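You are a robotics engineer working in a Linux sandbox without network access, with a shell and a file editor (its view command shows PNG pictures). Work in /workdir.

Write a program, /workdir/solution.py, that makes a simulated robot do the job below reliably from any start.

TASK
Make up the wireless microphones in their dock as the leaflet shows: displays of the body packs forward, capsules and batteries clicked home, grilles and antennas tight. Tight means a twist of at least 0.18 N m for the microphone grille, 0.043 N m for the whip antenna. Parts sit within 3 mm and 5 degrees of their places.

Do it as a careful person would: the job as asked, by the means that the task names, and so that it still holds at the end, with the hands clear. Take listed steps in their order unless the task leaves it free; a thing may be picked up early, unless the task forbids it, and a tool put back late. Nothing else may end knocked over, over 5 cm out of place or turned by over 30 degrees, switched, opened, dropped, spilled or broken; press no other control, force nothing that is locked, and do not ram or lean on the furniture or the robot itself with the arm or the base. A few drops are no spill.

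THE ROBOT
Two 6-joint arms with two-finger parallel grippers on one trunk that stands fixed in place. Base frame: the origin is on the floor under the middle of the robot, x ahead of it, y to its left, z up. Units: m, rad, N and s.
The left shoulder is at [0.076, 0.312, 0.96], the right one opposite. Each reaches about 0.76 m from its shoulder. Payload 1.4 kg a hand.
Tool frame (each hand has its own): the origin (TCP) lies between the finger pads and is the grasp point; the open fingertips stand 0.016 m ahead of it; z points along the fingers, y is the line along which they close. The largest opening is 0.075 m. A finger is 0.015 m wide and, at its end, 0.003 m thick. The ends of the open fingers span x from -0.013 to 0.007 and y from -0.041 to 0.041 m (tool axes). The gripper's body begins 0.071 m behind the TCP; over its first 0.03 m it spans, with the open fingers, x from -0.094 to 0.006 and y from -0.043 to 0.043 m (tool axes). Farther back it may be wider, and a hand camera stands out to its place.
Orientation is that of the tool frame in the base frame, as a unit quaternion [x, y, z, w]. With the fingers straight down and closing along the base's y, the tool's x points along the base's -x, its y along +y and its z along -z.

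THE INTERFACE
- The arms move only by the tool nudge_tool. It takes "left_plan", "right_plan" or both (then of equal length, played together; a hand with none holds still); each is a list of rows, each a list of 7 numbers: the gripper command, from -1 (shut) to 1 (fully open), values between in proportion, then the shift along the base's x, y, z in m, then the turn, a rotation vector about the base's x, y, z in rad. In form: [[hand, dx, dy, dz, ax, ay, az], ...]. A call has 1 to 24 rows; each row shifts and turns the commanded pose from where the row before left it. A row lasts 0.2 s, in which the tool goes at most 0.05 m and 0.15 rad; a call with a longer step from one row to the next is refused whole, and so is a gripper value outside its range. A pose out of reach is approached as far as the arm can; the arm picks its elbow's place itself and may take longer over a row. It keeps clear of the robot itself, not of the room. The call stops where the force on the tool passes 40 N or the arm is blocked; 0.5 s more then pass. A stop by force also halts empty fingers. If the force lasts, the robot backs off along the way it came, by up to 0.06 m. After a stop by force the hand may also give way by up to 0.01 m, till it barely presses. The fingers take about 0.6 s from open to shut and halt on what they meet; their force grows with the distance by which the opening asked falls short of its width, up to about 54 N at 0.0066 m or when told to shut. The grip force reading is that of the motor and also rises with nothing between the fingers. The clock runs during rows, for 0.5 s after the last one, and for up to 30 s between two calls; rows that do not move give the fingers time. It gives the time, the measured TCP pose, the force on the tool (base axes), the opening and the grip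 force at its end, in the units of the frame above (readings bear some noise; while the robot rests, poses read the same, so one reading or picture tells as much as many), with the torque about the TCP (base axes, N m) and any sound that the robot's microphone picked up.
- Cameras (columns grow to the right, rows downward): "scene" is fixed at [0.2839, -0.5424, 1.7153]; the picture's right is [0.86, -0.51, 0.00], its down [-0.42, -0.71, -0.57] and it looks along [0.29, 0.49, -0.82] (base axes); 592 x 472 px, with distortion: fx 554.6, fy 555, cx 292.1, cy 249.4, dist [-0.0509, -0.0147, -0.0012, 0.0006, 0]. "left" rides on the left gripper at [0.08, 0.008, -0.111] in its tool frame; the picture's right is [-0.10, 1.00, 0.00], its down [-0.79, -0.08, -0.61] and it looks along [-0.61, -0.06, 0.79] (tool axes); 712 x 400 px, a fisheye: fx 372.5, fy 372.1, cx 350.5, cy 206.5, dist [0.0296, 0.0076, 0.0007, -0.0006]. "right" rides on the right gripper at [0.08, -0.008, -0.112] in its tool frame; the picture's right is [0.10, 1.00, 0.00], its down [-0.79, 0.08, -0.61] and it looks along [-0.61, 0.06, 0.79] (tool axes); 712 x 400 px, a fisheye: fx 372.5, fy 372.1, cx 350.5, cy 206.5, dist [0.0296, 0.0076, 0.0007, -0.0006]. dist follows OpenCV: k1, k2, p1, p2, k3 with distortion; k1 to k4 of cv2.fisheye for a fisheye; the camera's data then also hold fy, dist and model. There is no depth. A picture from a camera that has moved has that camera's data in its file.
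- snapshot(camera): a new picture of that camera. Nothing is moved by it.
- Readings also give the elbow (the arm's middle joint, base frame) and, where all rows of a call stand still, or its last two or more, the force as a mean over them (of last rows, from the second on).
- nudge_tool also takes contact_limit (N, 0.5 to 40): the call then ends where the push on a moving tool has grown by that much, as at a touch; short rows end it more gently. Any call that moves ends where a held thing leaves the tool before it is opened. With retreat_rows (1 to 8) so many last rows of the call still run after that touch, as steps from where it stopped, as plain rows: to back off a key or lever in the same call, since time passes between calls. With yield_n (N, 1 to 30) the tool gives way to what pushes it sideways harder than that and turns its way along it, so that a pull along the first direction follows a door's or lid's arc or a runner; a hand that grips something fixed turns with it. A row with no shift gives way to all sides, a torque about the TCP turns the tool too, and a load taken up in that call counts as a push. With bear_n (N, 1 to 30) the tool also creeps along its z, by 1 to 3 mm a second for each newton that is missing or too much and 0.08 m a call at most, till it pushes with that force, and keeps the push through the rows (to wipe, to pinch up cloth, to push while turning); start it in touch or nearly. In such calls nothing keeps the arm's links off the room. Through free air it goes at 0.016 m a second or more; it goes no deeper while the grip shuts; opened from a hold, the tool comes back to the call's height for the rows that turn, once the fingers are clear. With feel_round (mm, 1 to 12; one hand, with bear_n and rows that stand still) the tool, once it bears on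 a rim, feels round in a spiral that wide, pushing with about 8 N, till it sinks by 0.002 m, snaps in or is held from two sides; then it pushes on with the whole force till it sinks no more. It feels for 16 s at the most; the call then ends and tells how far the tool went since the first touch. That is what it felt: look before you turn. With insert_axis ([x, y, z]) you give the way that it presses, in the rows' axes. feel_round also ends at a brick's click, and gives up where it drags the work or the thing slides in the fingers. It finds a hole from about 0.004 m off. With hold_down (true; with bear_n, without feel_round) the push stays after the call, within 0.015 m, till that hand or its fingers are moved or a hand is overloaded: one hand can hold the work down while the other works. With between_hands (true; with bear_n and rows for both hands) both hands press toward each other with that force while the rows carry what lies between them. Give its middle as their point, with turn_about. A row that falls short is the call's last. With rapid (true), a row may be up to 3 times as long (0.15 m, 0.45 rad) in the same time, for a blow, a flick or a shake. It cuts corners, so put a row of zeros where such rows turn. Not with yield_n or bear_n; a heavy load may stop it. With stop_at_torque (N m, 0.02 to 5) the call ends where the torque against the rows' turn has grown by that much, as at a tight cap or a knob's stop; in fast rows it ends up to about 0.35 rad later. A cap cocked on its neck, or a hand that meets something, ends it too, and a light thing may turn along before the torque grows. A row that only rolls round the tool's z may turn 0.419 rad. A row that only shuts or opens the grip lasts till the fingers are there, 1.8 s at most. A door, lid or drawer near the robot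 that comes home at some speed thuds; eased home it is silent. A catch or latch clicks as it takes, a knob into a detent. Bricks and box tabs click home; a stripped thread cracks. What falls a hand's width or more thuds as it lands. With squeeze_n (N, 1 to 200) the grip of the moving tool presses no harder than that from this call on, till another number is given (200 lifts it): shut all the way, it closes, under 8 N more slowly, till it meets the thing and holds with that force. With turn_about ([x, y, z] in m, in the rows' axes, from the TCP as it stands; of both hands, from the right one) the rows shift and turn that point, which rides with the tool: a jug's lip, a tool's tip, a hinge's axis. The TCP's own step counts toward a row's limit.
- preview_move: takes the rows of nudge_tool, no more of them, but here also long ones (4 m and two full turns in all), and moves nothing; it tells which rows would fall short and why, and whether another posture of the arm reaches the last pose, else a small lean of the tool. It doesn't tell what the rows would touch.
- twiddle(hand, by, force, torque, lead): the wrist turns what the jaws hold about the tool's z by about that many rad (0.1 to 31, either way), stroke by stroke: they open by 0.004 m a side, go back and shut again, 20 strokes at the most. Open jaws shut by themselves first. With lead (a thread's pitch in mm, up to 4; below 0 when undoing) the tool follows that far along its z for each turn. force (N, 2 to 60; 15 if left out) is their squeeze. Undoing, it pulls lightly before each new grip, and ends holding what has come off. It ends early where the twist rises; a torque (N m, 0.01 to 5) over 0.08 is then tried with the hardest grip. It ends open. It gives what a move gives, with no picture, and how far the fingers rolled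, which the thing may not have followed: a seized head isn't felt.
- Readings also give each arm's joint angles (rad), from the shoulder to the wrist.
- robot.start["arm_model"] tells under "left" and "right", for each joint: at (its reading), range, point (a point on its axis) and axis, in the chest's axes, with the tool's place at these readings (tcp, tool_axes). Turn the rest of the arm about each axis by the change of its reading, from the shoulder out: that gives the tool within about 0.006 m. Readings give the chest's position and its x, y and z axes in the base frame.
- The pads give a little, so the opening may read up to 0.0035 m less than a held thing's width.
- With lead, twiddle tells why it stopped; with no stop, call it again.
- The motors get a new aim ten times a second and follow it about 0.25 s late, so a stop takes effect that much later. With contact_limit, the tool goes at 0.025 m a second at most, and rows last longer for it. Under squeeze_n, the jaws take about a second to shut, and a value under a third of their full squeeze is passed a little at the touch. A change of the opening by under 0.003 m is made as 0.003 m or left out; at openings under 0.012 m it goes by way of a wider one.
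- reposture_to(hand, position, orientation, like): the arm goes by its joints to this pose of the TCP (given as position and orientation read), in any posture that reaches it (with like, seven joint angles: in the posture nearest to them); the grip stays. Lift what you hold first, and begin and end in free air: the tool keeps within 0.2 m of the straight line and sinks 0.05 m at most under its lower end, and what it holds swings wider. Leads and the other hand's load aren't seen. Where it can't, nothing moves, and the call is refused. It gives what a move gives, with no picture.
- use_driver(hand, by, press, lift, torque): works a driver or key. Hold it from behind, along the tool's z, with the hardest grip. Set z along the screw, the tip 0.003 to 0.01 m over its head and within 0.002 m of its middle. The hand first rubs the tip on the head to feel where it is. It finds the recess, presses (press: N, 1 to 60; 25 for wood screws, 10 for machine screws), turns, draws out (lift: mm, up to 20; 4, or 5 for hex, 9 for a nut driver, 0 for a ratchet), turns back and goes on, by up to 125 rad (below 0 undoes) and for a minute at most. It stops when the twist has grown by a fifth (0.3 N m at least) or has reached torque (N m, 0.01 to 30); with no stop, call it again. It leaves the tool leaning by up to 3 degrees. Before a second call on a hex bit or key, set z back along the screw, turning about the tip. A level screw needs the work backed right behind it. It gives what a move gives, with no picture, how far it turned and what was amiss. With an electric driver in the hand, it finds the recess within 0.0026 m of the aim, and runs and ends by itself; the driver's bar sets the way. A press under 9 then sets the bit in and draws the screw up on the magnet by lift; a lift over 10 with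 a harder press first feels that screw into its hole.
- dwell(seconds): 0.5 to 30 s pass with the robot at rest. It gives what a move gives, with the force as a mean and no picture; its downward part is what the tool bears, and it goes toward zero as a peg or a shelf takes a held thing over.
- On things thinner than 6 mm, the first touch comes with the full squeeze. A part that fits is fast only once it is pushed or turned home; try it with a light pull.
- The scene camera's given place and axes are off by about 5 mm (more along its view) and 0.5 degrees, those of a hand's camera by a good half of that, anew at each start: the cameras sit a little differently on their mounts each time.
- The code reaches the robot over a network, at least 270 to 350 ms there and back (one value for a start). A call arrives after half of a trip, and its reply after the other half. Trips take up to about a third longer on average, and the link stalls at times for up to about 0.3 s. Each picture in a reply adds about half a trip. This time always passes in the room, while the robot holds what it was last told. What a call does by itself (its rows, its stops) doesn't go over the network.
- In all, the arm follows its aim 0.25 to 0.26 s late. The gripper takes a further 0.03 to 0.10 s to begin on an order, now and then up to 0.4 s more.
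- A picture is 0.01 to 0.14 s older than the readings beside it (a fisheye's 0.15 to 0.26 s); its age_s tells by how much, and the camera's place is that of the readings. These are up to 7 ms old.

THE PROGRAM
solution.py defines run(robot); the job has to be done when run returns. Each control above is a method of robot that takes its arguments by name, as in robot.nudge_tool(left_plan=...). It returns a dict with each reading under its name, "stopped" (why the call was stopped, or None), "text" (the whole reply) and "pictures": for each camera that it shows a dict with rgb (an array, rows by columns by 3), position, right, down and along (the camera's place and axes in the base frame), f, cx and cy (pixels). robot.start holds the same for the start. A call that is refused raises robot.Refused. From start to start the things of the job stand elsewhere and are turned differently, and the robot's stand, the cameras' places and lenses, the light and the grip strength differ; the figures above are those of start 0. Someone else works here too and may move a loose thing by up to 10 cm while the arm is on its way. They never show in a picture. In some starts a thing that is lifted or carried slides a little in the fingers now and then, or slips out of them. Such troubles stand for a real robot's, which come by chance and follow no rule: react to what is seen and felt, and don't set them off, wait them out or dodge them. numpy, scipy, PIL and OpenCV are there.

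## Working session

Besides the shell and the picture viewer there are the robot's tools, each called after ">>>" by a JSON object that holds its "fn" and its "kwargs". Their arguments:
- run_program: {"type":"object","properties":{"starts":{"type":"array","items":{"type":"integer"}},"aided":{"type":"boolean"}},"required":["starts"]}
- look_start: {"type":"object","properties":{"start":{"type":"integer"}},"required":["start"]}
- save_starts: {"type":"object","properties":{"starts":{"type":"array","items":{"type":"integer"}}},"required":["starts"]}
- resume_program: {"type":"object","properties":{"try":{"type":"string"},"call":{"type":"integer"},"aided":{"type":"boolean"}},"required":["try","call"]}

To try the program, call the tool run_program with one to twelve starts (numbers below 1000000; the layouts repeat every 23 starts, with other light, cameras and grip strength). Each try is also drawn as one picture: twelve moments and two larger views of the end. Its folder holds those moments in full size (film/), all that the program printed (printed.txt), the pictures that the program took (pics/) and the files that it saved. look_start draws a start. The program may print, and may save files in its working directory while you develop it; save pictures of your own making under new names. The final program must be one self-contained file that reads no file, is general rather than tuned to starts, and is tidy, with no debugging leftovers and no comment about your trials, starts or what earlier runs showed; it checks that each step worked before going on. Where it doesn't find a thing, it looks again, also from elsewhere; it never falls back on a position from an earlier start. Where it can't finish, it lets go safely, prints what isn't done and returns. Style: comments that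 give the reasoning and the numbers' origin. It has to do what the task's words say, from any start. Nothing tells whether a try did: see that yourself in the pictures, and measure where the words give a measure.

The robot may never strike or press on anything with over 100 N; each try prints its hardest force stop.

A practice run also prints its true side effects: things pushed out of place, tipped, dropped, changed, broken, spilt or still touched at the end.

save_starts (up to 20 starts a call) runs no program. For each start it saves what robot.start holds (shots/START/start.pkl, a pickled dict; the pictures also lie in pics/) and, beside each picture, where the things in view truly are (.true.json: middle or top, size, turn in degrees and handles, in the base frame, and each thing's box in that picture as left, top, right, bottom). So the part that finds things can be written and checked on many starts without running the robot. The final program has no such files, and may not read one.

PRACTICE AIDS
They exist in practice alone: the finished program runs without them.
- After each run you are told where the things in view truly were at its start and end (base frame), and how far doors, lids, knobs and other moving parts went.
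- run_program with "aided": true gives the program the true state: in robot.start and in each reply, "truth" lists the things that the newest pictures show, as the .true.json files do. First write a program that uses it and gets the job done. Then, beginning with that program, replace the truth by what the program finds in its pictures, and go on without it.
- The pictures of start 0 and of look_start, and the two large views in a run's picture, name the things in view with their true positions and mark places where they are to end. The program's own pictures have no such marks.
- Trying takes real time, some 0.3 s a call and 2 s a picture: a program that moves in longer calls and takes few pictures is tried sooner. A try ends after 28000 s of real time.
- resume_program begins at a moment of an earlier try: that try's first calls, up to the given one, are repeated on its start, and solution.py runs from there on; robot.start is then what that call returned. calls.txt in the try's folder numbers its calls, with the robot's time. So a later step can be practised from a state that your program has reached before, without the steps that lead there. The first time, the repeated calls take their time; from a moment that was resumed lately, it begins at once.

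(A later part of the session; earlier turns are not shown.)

View /workdir/view/a.png

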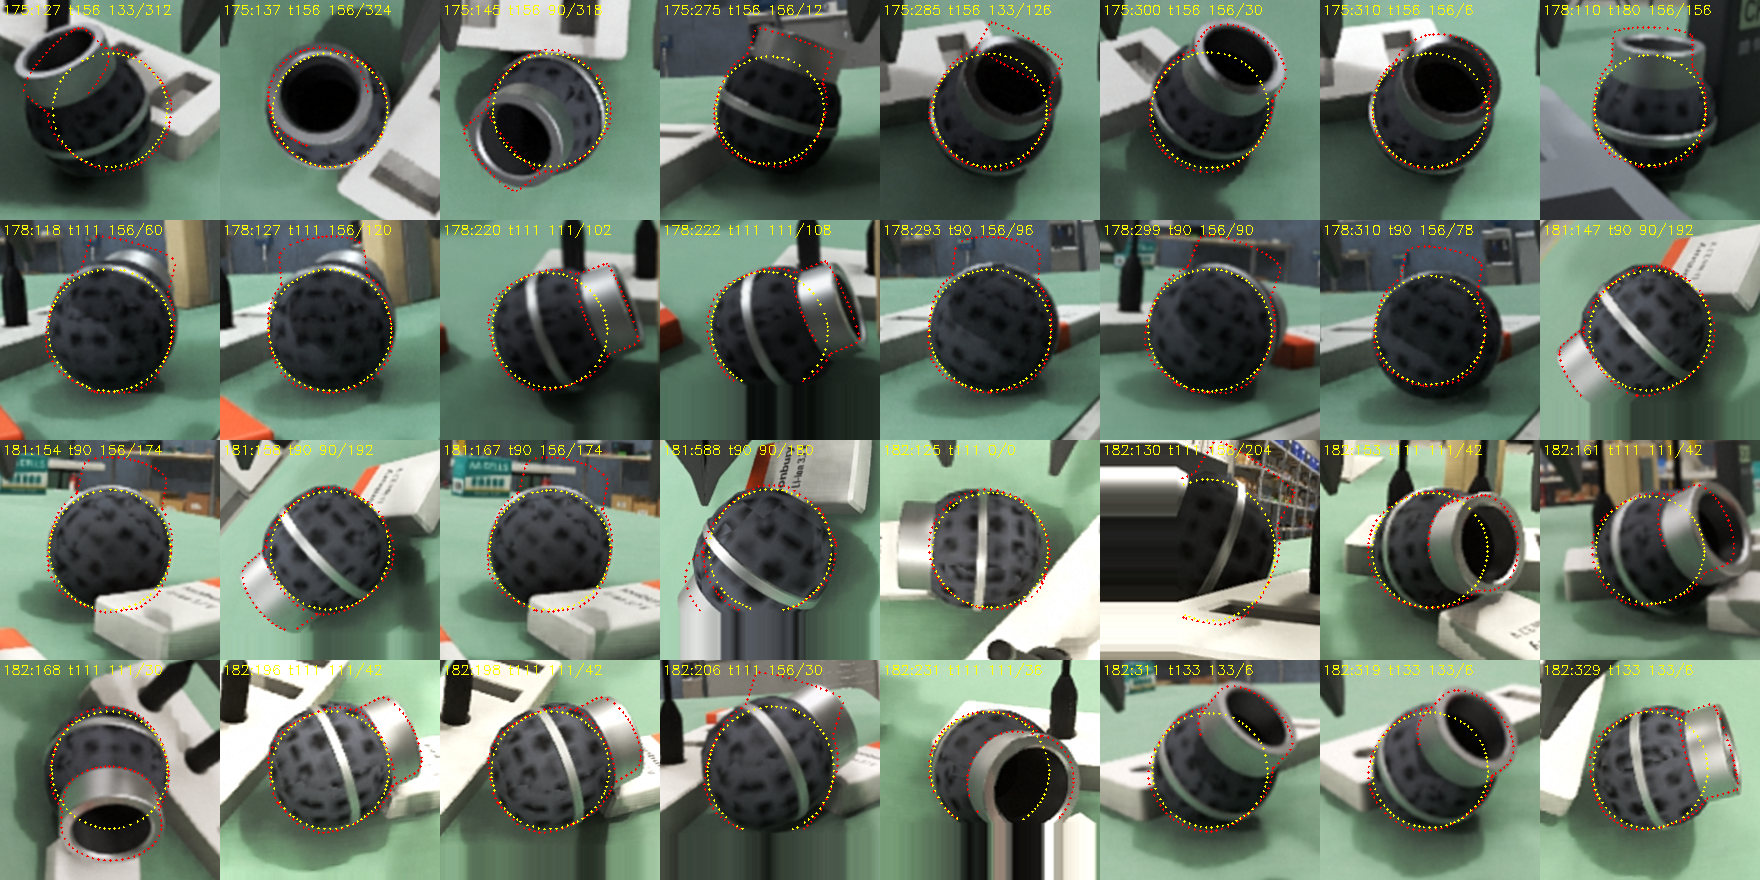

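```bash
cd /workdir; export OPENBLAS_NUM_THREADS=1 PYTHONPATH=$PYTHONPATH:dev; cat dev/st.py; for n in 173 174 177 179 180; do echo "#### $n"; grep -v "^  \|^CHECK\|^==\|(injected)" runs/058_start$n/dbg.txt | cut -c1-100 | sed 's/is not where it was thought to be/NW/; s/INJECTED drop of/INJ/; s/it is nowhere to be seen/nowhere/; s/is gone from its place/gone/' | grep -v "^the .* slipped" | uniq -c | sed 's/^ *1 //; s/^ *//' | tr '\n' '|'; echo; done; for n in 173 174 181; do echo "# $n"; python3 dev/t69.py 058_start$n antenna 0.78; done; for n in 173 181; do echo "# $n"; python3 dev/t69.py 058_start$n battery 0.775; done;  python3 dev/t69.py 058_start178 black 0.775
```

```text
# state(run,src,look): replay to just after a look with the run's src (cached), then load it with the PRESENT src
from rp import *
import pickle,os
class Stop(BaseException): pass
def present():
    G={}; s=''.join(open(f).read() for f in sorted(glob.glob('src/[a-y]_*.py'))+['dev/dbg.py']); open('/tmp/new.py','w').write(s); exec(compile(s,'/tmp/new.py','exec'),G); return G
def state(run,src,look):
    f='/tmp/st_%s_%d.pkl'%(run,look)
    if not os.path.exists(f):
        G,job=setup(run,src,look); old=G['World'].look
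        def lk(w,*a,**k):
            r=old(w,*a,**k)
            if G['LOOKS'][0]>=look: raise Stop
            return r
        G['World'].look=lk
        try: job.work()
        except Stop: pass
        back={id(v):k for k,v in G['_ids'](job.world.robot).items()}
        class Pk(pickle.Pickler):
            def persistent_id(s,o): return back.get(id(o))
        job.world.view=None; job.call=job.world.robot.n; job.seen={}
        with open(f,'wb') as fh: Pk(fh).dump(job)
    G=present(); robot=G['Spy'](Tape(run,0)); ids=G['_ids'](robot)
    class U(pickle.Unpickler):
        def persistent_load(s,k): return ids[k]
    job=U(open(f,'rb')).load(); robot.r=Tape(run,job.call); robot.n=job.call; G['LOOKS'][0]=look
    return G,job
#### 173
INJ blue ring blue r(518 -195 748 y-105 t0)|CH2 blue ring: the blue ring NW|CH2 blue ring: the blue ring gone|CH2 grille: the right arm was stopped: stopped in row 14 (right hand): the held thing left the tool;|CH2 grille: the right arm was stopped: stopped in row 16 (right hand): the held thing left the tool;|CH2 grille: the right arm was stopped: stopped in row 12 (right hand): the held thing left the tool;|CH2 grille: the right arm was stopped: stopped in row 3 (right hand): the held thing left the tool; |2 CH2 grille: the right arm was stopped: stopped in row 9 (right hand): the held thing left the tool; |CH2 grille: the right arm was stopped: stopped in row 8 (right hand): the held thing left the tool; |CH2 grille: the right arm was stopped: stopped in row 9 (right hand): the held thing left the tool; |INJ antenna antenn(440 -400 788 y-85 t0)|CH4 antenna: the antenna gone|7 CH4 antenna: nowhere|CH3 battery: the battery gone|INJ battery batter(533 -591 749 y48 t90)|CH4 battery: the battery gone|CH4 battery: nowhere|
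#### 174
CH1 handle: the left arm was stopped: it fell short|the left arm would come too near the robot itself|CH2 handle: the left arm was stopped: it fell short|CH2 handle: the handle gone|INJ red ring red ri(391 275 748 y-31 t0)|INJ capsule capsul(529 -29 753 y-87 t90)|INJ grille grille(487 -172 770 y-122 t156)|CH1 grille: the grille NW|CH1 grille: the grille gone|2 CH1 grille: the grille NW|CH1 grille: the grille gone|CH1 grille: the grille NW|CH1 grille: the grille gone|CH2 grille: the grille gone|7 CH2 grille: the grille NW|INJ antenna antenn(425 -313 759 y179 t110)|7 CH4 antenna: nowhere|INJ battery batter(345 -351 749 y111 t90)|INJ battery batter(373 -489 749 y122 t90)|CH4 battery: the CH4 battery did not click|CH1 grille: the grille NW|CH1 grille: the grille gone|CH1 grille: the grille NW|CH2 grille: the grille NW|CH4 antenna: the antenna gone|CH4 antenna: nowhere|
#### 177
INJ handle handle(450 233 759 y-70 t89)|INJ handle handle(493 326 759 y-101 t89)|CH2 handle: the left arm was stopped: stopped in row 3 (left hand): the held thing left the tool; th|INJ capsule capsul(414 -26 753 y-90 t90)|INJ black pack black (447 -446 774 y-42 t90)|INJ beige pack beige (448 -424 756 y-99 t90)|
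#### 179
INJ handle handle(449 243 759 y-94 t89)|INJ handle handle(529 321 759 y-75 t89)|CH2 handle: the handle NW|INJ red ring red ri(431 50 748 y-150 t0)|INJ capsule capsul(440 123 753 y180 t90)|
#### 180
CH1 handle: the handle NW|CH2 handle: the fingers did not get round the handle|INJ blue ring blue r(449 148 748 y13 t0)|INJ capsule capsul(500 23 753 y73 t90)|INJ antenna antenn(527 -207 749 y-142 t90)|INJ battery batter(477 26 749 y78 t90)|
# 173
L222(449 -319 758 y20 t109) 
# 174
L214(425 -313 759 y179 t110) 
# 181
L203(446 -145 764 y-79 t90) L230(493 -130 765 y43 t90) 
# 173
L1(370 -372 749 y168 t90) L1(528 -587 749 y48 t90) L205(960 -810 769 y-80 t0) L450(431 -226 18 y34 t90) L478(533 -591 749 y48 t90) L507(390 93 749 y129 t90) 
# 181
L1(736 -276 749 y46 t90) L1(651 -237 749 y133 t90) L566(466 -398 774 y170 t90) L567(463 -402 7 y170 t90) L589(677 -234 749 y56 t90) L594(659 186 7 y-52 t90) 
L137(756 -165 756 y-137 t90) L347(751 -164 756 y-139 t90) 
```

```bash
cd /workdir
cat src/h_fitting.py
```

```text
# ----------------------------------------------------------------------------
# Fitting parts: setting them in, pressing them home, screwing them tight
# ----------------------------------------------------------------------------
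HOVER = 6 * MM
# Where to aim, try by try, when a part lands on the rim of its seat: twice at the middle, then round it.
HOPS = [(0, 0)] * 2 + [(radius * MM * np.cos(a), radius * MM * np.sin(a))
                       for radius, first in ((1.1, 0), (2.0, 30)) for a in (first + np.array([0, 120, 240, 60, 180, 300])) * DEG]


class Fitter(Hands):
    def landing(self, arm, mouth):
        """Turns of turntable, shoulder and elbow that bring the held thing's foot to a point, and how far off
        it would land, sideways and outward, if the shoulder turned alone."""
        foot = arm.load.T[:3, 3]
        J = arm.jacobian_at(foot)[:, :3]
        turns = np.linalg.solve(J, mouth - foot)
        across = J - np.outer(J[:, 1], J[2] / J[2, 1])
        return turns, (np.linalg.norm(across, axis=0) * np.abs(turns))[[0, 2]]

    def line_up(self, arm, mouth, within):
        """Trim single joints till the shoulder alone would set the held thing's foot on a point.

        Each joint that moves adds its own stick and slip, so the last millimetres are left to just one.
        """
        for _ in range(10):
            turns, miss = self.landing(arm, mouth)
            if miss.max() < within:
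                return True
            foot = arm.load.T[:3, 3]
            rise, change = arm.jacobian_at(foot)[2], np.zeros(6)
            change[[0, 2]] = turns[[0, 2]] * (miss > within)
            height = foot[2] - mouth[2] + rise @ change
            if not 3 * MM < height < 10 * MM:
                change[1] = (HOVER - height) / rise[1]
            arm.trim(change)
        return False

    def watch(self, arm, eyes, seat):
        """Look at the held thing and its seat with each of these arms' cameras."""
        shares = []
        for eye in eyes:
            self.sees(eye, arm.load)
            # The seat's own edges may be faint from there; all that moves with it can vouch for it.
            for group in ([seat.base], [thing for thing in self.world.things if thing.root is seat.base.root]):
                length, share = np.array([self.seen.get(thing, (0, 0)) for thing in group]).T
                shares += [np.average(share, weights=length)] if length.sum() > 8 else []
        if max(shares, default=1) < 0.45:
            seat.base.grain = seat.base.root.grain = np.inf
            raise Trouble('the %s is not where it was thought to be' % seat.base.name)

    def hover(self, arm, eyes, seat, spin, hop):
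        """Line the held thing up over its seat, till new pictures ask for no more than a trifle.

        Gives whether it is free of the seat: a thread may catch unawares, and the light part below then rises with it.
        """
        thing, fit, askew = arm.load, seat.fit, True
        for _ in range(4):
            if askew:
                arm.go(self.tool_for(arm, seat.at(fit.entry + HOVER) @ spin), 0.3, 2 * MM, thing.local[:3, 3])
            self.watch(arm, eyes, seat)
            if seat.holds(thing):
                return False
            mouth = place(seat.at(fit.entry - MM), (*hop, 0))
            was = self.landing(arm, mouth)[1].max()
            askew = np.abs(gap(thing.T, seat.at(0) @ spin)[3:]).max() > 1.5 * DEG or was > 10 * MM
            if not askew and self.line_up(arm, mouth, fit.aim) and was < 4 * fit.aim:
                break
        return True

    def set_back(self, arm, seat):
        """Lower the held thing till the part that has risen with it sits in this seat again."""
        T = arm.T
        self.creep(arm, lambda height: shift(0, 0, height) @ T, -max(seat.miss(seat.part)[1], 0), 1)
        self.relax(arm)
        seat.take_to_be(0, 2)

    def lowest_stop(self, arm, seat, spin):
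        """How far the hand can follow the thing into its seat and still back off, the way that it lies in the fingers now."""
        tools = self.tool_for(arm, seat.at(seat.fit.stops) @ spin)
        there, *after = ((joint_room(q) > 0) & (self.world.room(arm, q, arm.width, low=True) > -MM)
                         for q in arm.joints(tools @ shift(0, 0, -BACK_OFF * np.array([[0], [0.5], [1]]))))
        if not there.any():
            raise Trouble('the %s has turned in the hand' % arm.load.name)
        return seat.fit.stops[np.argmax(there * (1 + sum(after)))]

    def insert(self, arm, seat, spin):
        """Set the held thing into its seat, so far that it can be let go."""
        thing, fit = arm.load, seat.fit

        def tool(height):
            return self.tool_for(arm, seat.at(height) @ spin)

        self.carry_to(arm, seat.at(fit.entry + 0.02) @ spin)
        mouth = place(seat.at(fit.entry), [(0, 0, 0), (0, 0, 0.008)])
        eyes = self.call_witness(arm, mouth, tool(fit.entry), tool(self.lowest_stop(arm, seat, spin)))
        self.watch(arm, eyes, seat)
        for hop in HOPS:
            self.lowest_stop(arm, seat, spin)
            if not self.hover(arm, eyes, seat, spin, hop):
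                print('   caught', seat.miss(thing), tr(self.world, thing, seat.base))  # DEV
                if not seat.base.loose:
                    self.set_back(arm, seat.below)
                return
            print('   hop', np.array(hop) * 1e3, 'lined up', gap(thing.T, seat.at(fit.entry) @ spin) * 1e3, tr(self.world, thing))  # DEV
            bottom = self.lowest_stop(arm, seat, spin)
            for _ in range(3):
                turns = self.landing(arm, seat.at(fit.entry - 0.005)[:3, 3])[0]
                arm.trim(np.eye(6)[1] * turns[1])
                if seat.miss(thing)[1] < fit.entry - 0.003:
                    break
            print('   set in', gap(thing.T, seat.at(fit.entry) @ spin) * 1e3, tr(self.world, thing))  # DEV
            # A part that slips off under a push sends the hand diving, so only one in a deep seat gets pushed.
            if bottom < seat.miss(thing)[1] < fit.entry - 2.5 * MM:
                self.creep(arm, tool, bottom, 3 * fit.deep)
            if seat.miss(thing)[1] < fit.release:
                self.relax(arm)
                thing.shake(1)
                seat.base.jolt(1)
                self.watch(arm, eyes, seat)
                print('   seen', gap(thing.T, seat.at(fit.landing) @ spin) * 1e3, tr(self.world, thing, seat.base))  # DEV
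                if seat.holds(thing):
                    return
            if seat.miss(thing)[1] < fit.entry - 0.01 and not self.creep(arm, tool, fit.entry, 3):
                raise Trouble('the %s is stuck' % seat.name)
            self.withdraw(arm, shift(0, 0, fit.entry + HOVER - seat.miss(thing)[1]) @ arm.T)
            arm.allow_for_strain()
            seat.base.shake(1)
            seat.base.loosen(spread_of((0, 0, 3 * (seat.shape is ANTENNA)), 0))
            self.check_load(arm)
        raise Trouble('the %s did not go in' % seat.name)

    def leave_in(self, arm, seat, spin, height):
        """Let go of a part that comes to rest in its seat at about that height; it may also stick or slide on."""
        thing = arm.load
        thing.seat, thing.slide = seat, spread_of((0, 0, max(seat.miss(thing)[1] / MM, 4) / 2), 0)
        thing.rest_on(seat.base, seat.home @ shift(0, 0, height) @ spin, seat.fit.play, seat.home[:3, 3])
        thing.loosen(0.3 * thing.slide)
        seat.base.jolt(0.7)
        self.let_go(arm, seat.fit.station['gap'])
        self.confirm(arm, thing)

    def press(self, arm, tool, point, travel):
        """Bear straight down with a point of the tool from the pose `tool`, ever harder, till a click is heard.

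        That is due after about this `travel`, and the links give by up to a millimetre more for each newton.
        """
        top = place(tool, point)

        def height():
            return place(arm.T, point)[2]

        def bear(forces, z):
            T = shift(0, 0, z - top[2]) @ tool
            arm.follow([arm.joints(T)] * len(forces), speed=0.25, free=False, rest=2,
                       push=[(-force * UP, place(T, point)) for force in forces])

        force, most = 0.0, min(28, hardest_push(arm.side, arm.q, point))
        for _ in range(30):
            was = height()
            bear([force], was - 4 * MM)
            print('   press %.1f' % force, (place(arm.T, point) - top) * 1e3, arm.force, arm.heard)  # DEV
            slid = np.linalg.norm((place(arm.T, point) - top)[:2]) > 9 * MM or top[2] - height() > travel + (12 + force) * MM
            stalled = was - height() < 1.5 * MM
            if self.clicked(arm) or slid or (stalled and force == most):
                break
            force = min(force + 2 * stalled, most)
        bear(np.linspace(force, 0, 4)[1:], height() + 0.3 * MM * force)
        arm.allow_for_strain()
        return self.clicked(arm)

    def clicked(self, arm):
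        return 'snap' in arm.heard or 'click' in arm.heard

    def press_with_fingertips(self, seat):
        world, thing = self.world, seat.part
        station = Station(world, thing, seat.at(0), seat.miss(thing)[1] + 0.02, 0, PRESSES[thing.shape], pushing=True).check()
        if station.cost.min() == NO:
            raise Trouble('no hand can press the %s' % seat.name)
        a, v, g = np.unravel_index(station.cost.argmin(), station.cost.shape)
        arm, above = world.arms[a], inverse(station.T) @ station.poses[v] @ station.grasps.T[g]
        print('   press with', arm.side, 'tilt %.0f' % (TILTS[g % len(TILTS)] / DEG), 'cost %.1f' % station.cost.min())  # DEV
        self.park(arm.partner)
        arm.shut(10)

        def tool(lift):
            # When the catch gives, the tips slip back toward the arm, so they start beyond the middle.
            T = seat.at(seat.miss(thing)[1] + lift) @ above
            return shift(2.5 * MM * unit(T[:3, 2] * [1, 1, 0])) @ T

        self.travel(arm, arm.joints(tool(0.015) @ shift(0, 0, -0.03)))
        self.expect(arm, thing)
        top = place(thing.T, [(0, 0, thing.shape.size[2])])
        for eye in self.call_witness(arm, top, tool(0.003), tool(-seat.miss(thing)[1]))[:-1]:
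            world.look(eye)
        arm.go(tool(0.003), within=1.5 * MM, point=FINGER_EDGE)
        for eye in world.arms:
            world.look(eye)
        arm.go(tool(0.002), within=1 * MM, point=FINGER_EDGE)
        arm.heard = ''
        clicked = self.press(arm, tool(-PRESS_HOVER), FINGER_EDGE, seat.miss(thing)[1])
        sunk = place(inverse(seat.at(thing.shape.size[2])) @ arm.T, FINGER_EDGE)[2]
        seat.take_to_be(0 if clicked else max(sunk, 0), 2)
        seat.presses += 1
        thing.jolt(1)
        arm.go(shift(0, 0, 0.012) @ arm.T)
        self.back_off(arm)
        arm.allow_for_strain()
        arm.open_to(0.05)
        self.confirm(arm, thing)
        return clicked


class Strokes:
    """A hand that stands round an upright part and turns it clockwise, a swing at a time. It may lean on it `along` a direction."""
    LEAN, GIVE = 4 * DEG, 18 * MM  # how far a microphone gives way in its socket, and the hand at most

    def __init__(self, hands, thing, along):
        self.middle, self.give = thing.middle, np.r_[self.GIVE * along, self.LEAN * np.cross(UP, along)]
        margin = 0.03 * (1 + hands.failures % 4)  # so that a swing that has failed is not chosen again
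        swings = [widest_swing(hands.world, arm, thing, self.leant(1), margin) for arm in hands.world.arms]
        a = np.argmin([swing[0] for swing in swings])
        if swings[a][0] == NO:
            raise Trouble('no hand can turn the %s' % thing.name)
        arm, (_, g, self.low, self.high, self.door) = hands.world.arms[a], swings[a]
        self.hands, self.arm, self.thing, self.heading = hands, arm, thing, self.door
        self.grasp, self.width = TURNING[thing.shape].T[g], TURNING[thing.shape].width[g]
        print('   strokes', arm.side, 'tilt %.0f' % (TILTS[g % len(TILTS)] / DEG), 'cost %.1f' % swings[a][0], np.array(swings[a][2:]) / DEG)  # DEV
        hands.park(arm.partner)
        hands.approach(arm, thing, rot_z(self.door) @ self.grasp, self.width, SWING_GAP)
        # A look from each end of the swing teaches the estimate this arm's errors there.
        for end in (self.low, self.high):
            self.axis = thing.T
            self.swing_to(end)
            hands.expect(arm, thing)
        self.axis, self.give[:3] = thing.T, 0.008 * along
        self.middle = place(self.axis, (0, 0, self.grasp[2, 3]))
        # The friction of shoulder and elbow swamps the twist, except where the swing hardly moves them.
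        headings = np.linspace(self.low, max(self.low, self.high - 35 * DEG), 14)
        q = arm.joints(self.axis @ rot_z(headings + np.array([[-DEG], [DEG]])) @ self.grasp)
        self.gauge = headings[np.abs(q[1] - q[0])[:, 1:3].sum(1).argmin()]

    def leant(self, share):
        """How the part has given way under this share of the force on it."""
        return shift(self.middle) @ small_move(share * self.give) @ shift(-self.middle)

    def swing_to(self, heading, share=0, **options):
        headings = np.linspace(self.heading, heading, int(abs(heading - self.heading) / (6 * DEG)) + 2)[1:]
        self.heading = heading
        self.arm.follow(self.arm.joints(self.leant(share) @ self.axis @ rot_z(headings) @ self.grasp), **options)

    def bear(self, force, shares):
        """Take up these shares of a force in turn, going along with the part as it gives way."""
        T = self.axis @ rot_z(self.heading) @ self.grasp
        self.arm.follow([self.arm.joints(self.leant(share) @ T) for share in shares], free=False,
                        push=[(share * force, place(self.leant(share), self.middle)) for share in shares])

    def lean_on(self, force):
        """Take up a force and read off how far the hand goes along. Gives the options for swinging under it."""
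        self.bear(force, (0.3, 0.6, 1))
        aside = self.give[:3] + (self.arm.T - self.arm.tool(self.arm.goal))[:3, 3] * [1, 1, 0]
        self.give[:3] = unit(aside) * min(np.linalg.norm(aside), self.GIVE)
        return {'share': 1, 'push': (force, self.middle + self.give[:3])}

    def twist(self):
        """The torque that the arm reads about the part's axis."""
        arm = self.arm
        return (arm.torque + np.cross(arm.T[:3, 3] - place(arm.T @ inverse(self.grasp), (0, 0, self.grasp[2, 3])), arm.force))[2]

    def stroke(self, squeeze, gauged=True, force=None):
        """Gives the twists read on the way and at its end. The squeeze limits them: the pads slip first.

        With a `force`, the hand leans on the part meanwhile.
        """
        arm, twists = self.arm, []
        self.swing_to(self.high)
        self.hands.grip(arm, self.thing, self.width, squeeze)
        leaning_on = {} if force is None else self.lean_on(force)
        for heading in [self.gauge] * gauged + [self.low]:
            if self.heading > heading:
                self.swing_to(heading, speed=0.8, free=False, rest=1 + gauged, **leaning_on)
                twists.append(self.twist())
        print('   stroke sq %.0f' % squeeze, force, 'twist %.2f end %.2f' % (twists[0] * gauged, twists[-1]), 'give', self.give[:2] * 1e3, 'miss', gap(arm.T, arm.tool(arm.goal)) * 1e3, tr(self.hands.world, self.thing, self.thing.parent, self.thing.parent.parent))  # DEV
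        if leaning_on:
            self.bear(force, (0.6, 0.3, 0))
        arm.open_to(self.width + SWING_GAP)
        self.thing.seat.turned += self.high - self.low
        return np.array(twists)

    def leave(self):
        self.swing_to(self.door)
        self.hands.back_off(self.arm)
```

```bash
cd /workdir; awk '/== CH1 grille  t=801/{p=1} p{print} /CH1 grille: the grille is gone/{if(p)exit}' runs/058_start176/dbg.txt | cut -c1-150 | grep -v "register\|align" | tail -n 50
```

```text
   hop [-0.6 -1. ] lined up [ -0.7  -0.2   7.3 -23.6 -21.7   0.8] grille(540 -95 966 y-112 t5)
   set in [  3.3  -1.1   4.4 -54.  -40.5  -1.3] grille(543 -96 965 y-112 t6)
   look 139 [600] right 0.6s  
   look 140 [603] right 0.6s  
   hop [0.6 1. ] lined up [0.7 0.8 7.  2.8 5.7 5.4] grille(541 -94 965 y-112 t11)
   set in [  7.4  -2.7   4.8 -17.3 -10.   -1.9] grille(547 -97 965 y-112 t13)
   look 141 [612] right 0.5s  
   look 142 [616] right 0.5s  
   hop [-1.1  0. ] lined up [-0.7  0.8  6.4  1.4 -2.7  1.8] grille(539 -95 964 y-112 t14)
   set in [  4.8  -0.    3.6 -28.6 -17.    0.6] grille(544 -95 963 y-112 t15)
   look 143 [623] right 0.6s  
   look 144 [625] right 0.5s  
   look 145 [627] right 0.5s  
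   hop [ 0.6 -1. ] lined up [ 0.2 -1.   3.6 42.7 31.9 -1.1] grille(540 -98 961 y-112 t19)
   set in [ 5.8 -2.5  0.4  8.1 10.1 -2.3] grille(546 -99 959 y-112 t21)
   look 146 [641] right 0.2s  
   look 147 [648] right 0.2s  
   look 148 [652] right 0.6s  
   hop [1.7 1. ] lined up [  2.   -0.2   6.1   9.4 -12.2  -4.1] grille(541 -95 963 y-112 t20)
   set in [ 3.3  0.3  1.6  1.  -5.6 -7.2] grille(542 -95 959 y-112 t21)
   look 149 [657] right 0.2s  
   look 150 [662] right 0.5s  
   hop [-1.7  1. ] lined up [-0.5  2.2  5.   4.   8.4  4.7] grille(539 -93 963 y-112 t21)
   set in [  0.4   1.8  -0.5 -15.   16.8   9.5] grille(540 -92 958 y-112 t22)
   look 151 [669] right 0.2s  
   look 152 [672] right 0.2s  
   look 153 [683] right 0.5s  
   hop [-0. -2.] lined up [-1.3 -1.2  6.7  1.3  6.9 -0.6] grille(538 -96 964 y-112 t22)
   set in [ -0.2  -0.8  -1.  -10.1  12.7   1.2] grille(539 -96 958 y-112 t22)
   look 154 [692] right 0.2s  
   look 155 [698] right 0.5s  
   look 156 [708] right 0.5s  
   hop [0. 2.] lined up [ 1.   1.3  2.4 -7.6 13.  -2.8] grille(540 -93 960 y-113 t23)
   set in [  1.    1.   -1.7 -15.8  17.2  -2.7] grille(540 -93 957 y-113 t24)
   look 157 [713] right 0.5s  
   look 158 [717] right 0.2s  
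   hop [-1.7 -1. ] lined up [-1.9  0.4  3.8 -3.7 -1.9  6.5] grille(537 -94 961 y-113 t25)
   set in [ -2.2  -0.6  -5.3 -17.8  13.7   5.5] grille(537 -95 953 y-113 t25)
   creep 0.0 to go 18.2 [-1.6  0.4  0.1  8.4 10.3 -3. ] grille(536 -93 943 y-113 t26)
   creep 0.2 to go 15.9 [-1.2  1.4  0.1 13.8  6.8 -1.2] grille(537 -93 941 y-113 t26)
   creep -0.5 to go 6.7 [-2.1  3.2  0.1 21.4 13.   1.6] grille(536 -91 932 y-113 t27)
   creep -0.4 to go -0.8 [-2.4  3.7  0.1 25.2 11.5  2.7] grille(536 -90 924 y-113 t28)
   look 159 [724] right 0.3s  
   seen [-3.8  4.1 -1.6 13.1 26.1  6.7] grille(535 -90 924 y-113 t28) handle(498 -65 839 y-127 t28)
   weight grille [0.5]
   look 160 [728] right 0.8s poor:grille 89/0.00, handle 12/0.56 
   look 161 [733] right 0.6s poor:grille 82/0.27, handle 34/0.00, red ring 26/0.00 
   look 162 [740] left 0.7s poor:grille 78/0.05, handle 31/0.14, red ring 25/0.00 
   look 163 [745] right 0.7s poor:grille 77/0.36, handle 25/0.24, red ring 25/0.23 
CH1 grille: the grille is gone from its place
```

```bash
cd /workdir; export OPENBLAS_NUM_THREADS=1 PYTHONPATH=$PYTHONPATH:dev; awk '/== CH1 grille  t=801/{p=1} p{print} /look 139/{if(p)exit}' runs/058_start176/dbg.txt | cut -c1-150 | head -n 50; python3 dev/ovs.py 058_start176 3 0.45 - 130 132 134 136 140 150
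```

```text
== CH1 grille  t=801
  legs [('right', -37, 1, 0.6, 1.9)]
   look 121 [474] right 0.7s  
   look 122 [477] right 0.5s  
   look 123 [481] right 0.4s  
   look 124 [486] right 0.5s  
   look 125 [487] right 0.5s  
   look 126 [490] right 0.5s  
   hop [0. 0.] lined up [-0.2 -0.4  1.9 -1.6 -4.8 -4.4] grille(540 -97 961 y-111 t4)
   set in [ 0.2 -0.3 -6.7 -8.8  7.4 -3.6] grille(540 -96 952 y-111 t5)
   creep 0.0 to go 16.9 [ 0.4  0.9 -0.  -1.9  1.3  5.8] grille(540 -96 941 y-111 t5)
   creep 0.2 to go 9.8 [ 0.9  1.  -0.   3.7 -7.7 -4.8] grille(541 -96 935 y-111 t4)
   creep 0.1 to go 5.9 [  1.4   1.8  -0.1   6.3 -16.4  -1.5] grille(542 -96 931 y-111 t3)
   creep -0.4 to go 4.4 [  2.1  -0.4  -0.1  -2.2 -21.   -5.6] grille(542 -97 930 y-112 t1)
   creep -1.1 to go 3.9 [  2.1  -0.2  -0.1  -2.5 -20.3  -3.3] grille(542 -97 930 y-111 t1)
   creep 0.0 to go 28.5 [ 1.9  0.3 -0.   0.4 -3.  -4.6] grille(542 -96 930 y-111 t1)
   creep 0.9 to go 27.2 [ 1.3  1.1  0.   2.9 -1.6 -3.4] grille(542 -96 930 y-111 t1)
   creep 1.6 to go 22.6 [ 1.2  0.7 -0.   5.8 -5.2 -2.9] grille(542 -96 934 y-111 t1)
   creep 2.0 to go 16.0 [ 1.7 -0.2 -0.   4.2 -4.6 -3.3] grille(542 -96 941 y-111 t1)
   creep 2.2 to go 10.2 [ 1.4 -1.1 -0.   5.8 -8.8 -4.1] grille(541 -97 947 y-111 t1)
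   creep 2.5 to go 3.9 [ 1.2 -0.6 -0.   3.9 -5.8 -0.5] grille(541 -97 954 y-111 t1)
   creep 2.7 to go 2.2 [ 1.2 -0.5 -0.   2.7 -7.1  1.2] grille(541 -97 956 y-111 t0)
   creep 3.0 to go 1.0 [ 1.2 -0.2 -0.   5.1 -8.  -0.6] grille(541 -97 957 y-111 t0)
   look 127 [510] right 0.8s poor:battery 10/0.45 ~battery
   look 128 [514] right 1.6s poor:battery 9/0.58 ~battery
   hop [0. 0.] lined up [0.2 0.7 4.5 9.7 7.2 0.9] grille(541 -95 963 y-111 t1)
   set in [ 2.   1.5 -3.3  2.1 14.   0.8] grille(543 -93 956 y-111 t1)
   creep 0.0 to go 15.1 [ 0.8  0.7  0.  11.1  2.4 -1.9] grille(542 -95 940 y-111 t1)
   creep 0.8 to go 9.0 [ 0.4  1.2  0.  11.1  1.5 -2.2] grille(541 -95 934 y-111 t0)
   creep 0.6 to go 5.0 [ 0.   1.8 -0.   5.6 -4.3 -0. ] grille(541 -94 930 y-111 t1)
   creep 0.1 to go 3.7 [  1.5   1.1  -0.1  -5.9 -17.3  -0.5] grille(542 -94 930 y-111 t1)
   creep 0.0 to go 23.3 [ 0.8  0.7 -0.   1.2 -5.2 -1.1] grille(542 -95 935 y-111 t1)
   creep 0.2 to go 15.7 [ 0.9  1.  -0.   3.  -5.4 -0.9] grille(542 -95 942 y-111 t1)
   creep 0.3 to go 5.6 [ 0.7  1.  -0.   3.  -5.4 -0.7] grille(542 -95 953 y-111 t1)
   creep 0.0 to go -4.1 [ 0.5  0.4 -0.   4.3 -4.1 -2.4] grille(541 -95 963 y-111 t1)
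   look 129 [530] right 0.9s  ~battery
   look 130 [532] right 0.5s  
   look 131 [543] right 0.6s  
   hop [1.1 0. ] lined up [ 1.1  0.1  3.4  8.7 -7.4  1.2] grille(542 -96 962 y-112 t1)
   set in [ 1.7  0.6 -5.2  5.3 -0.5 -0.9] grille(543 -96 954 y-112 t1)
   creep 0.0 to go 13.7 [ 2.5  0.2 -0.   5.4 -4.  -1.4] grille(543 -96 939 y-112 t1)
   creep 0.7 to go 5.2 [ 1.4  0.4 -0.   6.8 -8.4  1.5] grille(543 -96 930 y-111 t1)
   creep 0.8 to go 4.4 [  1.9  -0.8  -0.1  -3.7 -21.4  -4.4] grille(542 -95 930 y-112 t1)
   creep 0.1 to go 4.3 [  1.9  -0.9  -0.1  -5.5 -24.8  -4.3] grille(542 -95 930 y-112 t1)
   creep -0.6 to go 3.3 [  1.1   0.2  -0.1  -6.7 -22.4  -3.6] grille(542 -95 930 y-112 t1)
   creep 0.0 to go 28.6 [ 2.8 -0.2 -0.  -2.3 -7.9 -4.3] grille(544 -96 930 y-112 t1)
   creep 0.8 to go 23.1 [ 3.1 -0.3 -0.  -0.6 -7.9 -6.5] grille(544 -95 935 y-112 t1)
   creep 1.1 to go 16.2 [  2.8   0.6  -0.1  -1.6 -11.1  -0.1] grille(544 -95 941 y-112 t1)
   creep 1.2 to go 10.3 [  2.6   0.5  -0.1  -0.9 -11.5  -1.7] grille(544 -95 948 y-112 t1)
   creep 1.5 to go 4.9 [  2.2   0.3  -0.1   0.7 -12.   -1.4] grille(543 -96 953 y-112 t1)
```

View /workdir/view/a.png

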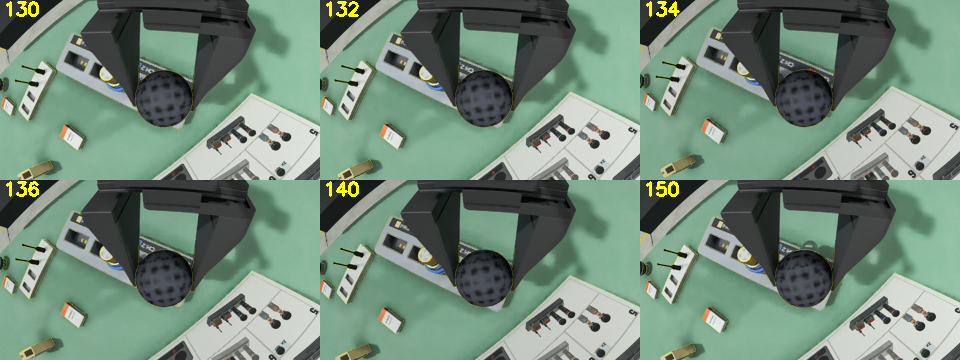

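```bash
cd /workdir; export OPENBLAS_NUM_THREADS=1 PYTHONPATH=$PYTHONPATH:dev; awk '/== CH2 grille/{p=1} p{print} /== CH3/{if(p)exit}' runs/058_start173/dbg.txt | grep -v "creep\|register\|look\|\] stopped" | sed 's/handle(.*chargi/c/' | cut -c1-200 | head -n 42; grep -c "left the tool" runs/05[678]*/dbg.txt | grep -v ":0"; grep -h -B3 "CH1 grille: the right arm was stopped" runs/058_start175/dbg.txt | cut -c1-330
```

```text
== CH2 grille  t=1119
  legs [('right', 50, 0, 0.4, 1.0)]
   hop [0. 0.] lined up [-0.1  0.2  6.4 -1.  -4.   2.8] grille(628 -204 970 y102 t2)
   set in [-1.5  0.1 -6.1 -5.3 17.   3.4] grille(627 -204 958 y102 t1)
   seen [-0.4 -0.1 -0.7  0.5  7.1 -5.9] grille(628 -204 930 y101 t1) handle(628 -205 834 y-112 t1)
   weight grille [0.4]
   strokes right tilt 40 cost 2.9 [315. 410. 360.]
   stroke sq 10 None twist 0.00 end 0.04 give [-1.1  7.9] miss [-1.6  2.1 -5.7  9.1 13.8  8.6] grille(628 -206 930 y6 t0) handle(628 -206 834 y-179 t0) dock(630 -159 765 y98 t0)
   stroke sq 10 None twist 0.00 end 0.10 give [-1.1  7.9] miss [-1.3  2.7 -7.5 13.9 16.6  7. ] grille(626 -204 930 y-89 t1) handle(627 -205 834 y116 t1) dock(630 -159 765 y98 t0)
   stroke sq 10 None twist 0.00 end 0.06 give [-1.1  7.9] miss [-1.   2.  -4.8  5.8  6.5  7.6] grille(626 -205 930 y174 t1) handle(627 -205 834 y65 t1) dock(630 -159 765 y98 t0)
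   stroke sq 10 None twist 0.00 end 0.09 give [-1.1  7.9] miss [ 0.4  1.6 -4.1  1.6  6.5  6.2] grille(627 -204 930 y81 t1) handle(627 -205 834 y29 t1) dock(630 -159 765 y98 t0)
   stroke sq 10 None twist 0.00 end 0.08 give [-1.1  7.9] miss [-1.2  2.3 -4.5  2.8  5.3  9.1] grille(626 -204 930 y-14 t1) handle(627 -205 834 y-24 t1) dock(630 -159 765 y98 t0)
   stroke sq 10 None twist 0.00 end 0.06 give [-1.1  7.9] miss [ 0.4  0.2 -0.8 -1.4  1.8  5.9] grille(626 -205 929 y-109 t1) handle(627 -206 834 y-45 t1) dock(630 -159 765 y98 t0)
   stroke sq 10 None twist 0.00 end 0.02 give [-1.1  7.9] miss [ 1.   0.8 -3.6  1.7  2.9  4.7] grille(627 -205 929 y156 t0) handle(627 -205 834 y-94 t0) dock(630 -159 765 y98 t0)
   stroke sq 10 None twist 0.00 end 0.01 give [-1.1  7.9] miss [-2.7  1.8 -6.7  3.1 19.1  7.1] grille(623 -203 929 y59 t2) handle(626 -205 834 y-148 t2) dock(630 -159 765 y98 t0)
   stroke sq 10 None twist 0.09 end 0.04 give [-1.1  7.9] miss [ 0.4 -0.3 -3.6 -0.7  5.3  2.6] grille(626 -204 929 y-37 t1) handle(627 -205 834 y180 t1) dock(630 -159 765 y98 t0)
   stroke sq 10 None twist 0.04 end 0.07 give [-1.1  7.9] miss [-1.   0.8 -5.5  0.3 12.1  6.8] grille(626 -203 929 y-129 t1) handle(627 -205 834 y126 t1) dock(630 -159 765 y98 t0)
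   stroke sq 200 [-1.   6.9 -8.1] twist 0.13 end 0.16 give [-2.9 17.8] miss [ 1.8 -2.6 -4.1 -4.   2.2  3.4] grille(625 -193 929 y139 t5) handle(627 -200 834 y128 t5) dock(630 -159 765 y98 t0)
   stroke sq 200 [-1.   6.9 -8.1] twist 0.07 end 0.08 give [-3.  17.8] miss [ 1.2 -0.2 -3.1 -5.6  1.5  7.8] grille(627 -193 929 y44 t5) handle(628 -200 834 y128 t5) dock(630 -159 765 y98 t0)
   stroke sq 200 [-1.   6.9 -8.1] twist 0.09 end 0.10 give [-2.7 17.8] miss [ 0.1  0.  -3.   1.4  3.4  7.5] grille(626 -193 928 y-51 t5) handle(627 -200 834 y128 t5) dock(629 -158 765 y98 t0)
   stroke sq 200 [-1.   6.9 -8.1] twist 0.13 end 0.09 give [-3.  17.7] miss [ 0.2  0.1 -4.3  7.2  4.4  0.8] grille(626 -192 928 y-147 t5) handle(627 -200 834 y128 t5) dock(629 -158 765 y98 t0)
   stroke sq 200 [-1.   6.9 -8.1] twist 0.10 end 0.11 give [-2.8 17.8] miss [ 0.2  0.6 -3.4  4.4  6.7 11.1] grille(626 -192 928 y118 t5) handle(627 -200 834 y128 t5) dock(629 -158 765 y98 t0)
   stroke sq 200 [ -1.3   8.9 -10.4] twist 0.11 end 0.09 give [-4.4 17.5] miss [  1.8   1.4 -11.1  12.9   6.4   5.4] grille(627 -192 928 y22 t5) handle(627 -199 834 y128 t5) dock(629 -158 765 y98 t0)
   stroke sq 200 [ -1.3   8.9 -10.4] twist 0.40 end 0.71 give [-3.  17.7] miss [-0.9 -2.4 -4.5 22.7 36.8 48.9] grille(624 -196 927 y-63 t3) handle(626 -201 834 y116 t3) dock(629 -158 765 y98 t0)
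CH2 grille: the right arm was stopped: stopped in row 14 (right hand): the held thing left the tool; the commanded pose is now the measured one
== CH2 grille  t=1546
   strokes right tilt 45 cost 3.1 [310. 410. 360.]
   stroke sq 10 None twist 0.06 end 0.08 give [-1.1  7.9] miss [-1.3  1.7 -5.6 14.  18.7 11.2] grille(628 -204 927 y179 t0) handle(627 -204 834 y-2 t0) dock(629 -158 765 y98 t0)
   stroke sq 10 None twist 0.07 end 0.01 give [-1.1  7.9] miss [-0.7 -0.1 -1.6  7.   0.5  7. ] grille(626 -205 927 y79 t0) handle(627 -205 834 y-102 t0) dock(629 -158 765 y98 t0)
CH2 grille: the right arm was stopped: stopped in row 16 (right hand): the held thing left the tool; the commanded pose is now the measured one
== CH2 grille  t=1637
   strokes right tilt 40 cost 3.2 [320. 405. 360.]
   stroke sq 10 None twist 0.03 end 0.03 give [-1.1  7.9] miss [-1.9  1.8 -5.9  7.5 14.4  7.5] grille(627 -203 927 y-19 t0) handle(627 -204 834 y163 t0) dock(629 -157 765 y98 t0)
   stroke sq 10 None twist 0.08 end 0.07 give [-1.1  7.9] miss [ 0.5 -0.8 -0.4 -1.1  0.7  3.7] grille(626 -204 927 y-104 t0) handle(627 -204 834 y78 t0) dock(629 -157 765 y98 t0)
CH2 grille: the right arm was stopped: stopped in row 12 (right hand): the held thing left the tool; the commanded pose is now the measured one
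== CH2 grille  t=1712
   strokes right tilt 40 cost 3.2 [320. 405. 360.]
   stroke sq 10 None twist 0.08 end 0.03 give [-1.1  7.9] miss [-0.3  0.3 -0.9  3.5  1.7  7.7] grille(627 -204 927 y161 t0) handle(628 -204 834 y-17 t0) dock(629 -157 765 y98 t0)
   stroke sq 10 None twist 0.05 end 0.07 give [-1.1  7.9] miss [-0.4  0.9 -0.6  0.1  3.8  9.2] grille(626 -203 927 y76 t0) handle(627 -204 834 y-101 t0) dock(629 -157 765 y98 t0)
   stroke sq 200 [ -1.3   8.9 -10.4] twist 0.74 end 0.46 give [-3.5 16.5] miss [ 21.5 -14.    1.8  15.7 -67.1 -22.1] grille(623 -193 927 y59 t4) handle(625 -199 834 y-117 t4) dock(629 -157 765 y98 t0)
CH2 grille: the right arm was stopped: stopped in row 3 (right hand): the held thing left the tool; the commanded pose is now the measured one
== CH2 grille  t=1792
runs/056_start159/dbg.txt:2
runs/057_start161/dbg.txt:6
runs/057_start162/dbg.txt:4
runs/057_start172/dbg.txt:2
runs/058_start173/dbg.txt:16
runs/058_start175/dbg.txt:2
runs/058_start177/dbg.txt:2
runs/058_start182/dbg.txt:4
   stroke sq 200 [ 3.3  6.2 -8.1] twist 0.08 end 0.13 give [ 5.2 17.2] miss [ 1.3 -0.3 -0.6 -9.9 -1.3  4.2] grille(501 -76 928 y127 t5) handle(497 -83 834 y2 t5) dock(560 17 765 y62 t0)
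   stroke sq 200 [ 3.3  6.2 -8.1] twist 0.09 end 0.21 give [ 5.7 17.1] miss [  1.2  -1.3  -2.2 -11.5   5.3  23.9] grille(501 -76 927 y32 t4) handle(497 -83 834 y1 t4) dock(560 17 765 y62 t0)
   [623] stopped in row 18 (right hand): the held thing left the tool; the commanded pose is now the measured one
CH1 grille: the right arm was stopped: stopped in row 18 (right hand): the held thing left the tool; the commanded pose is now the measured one
```

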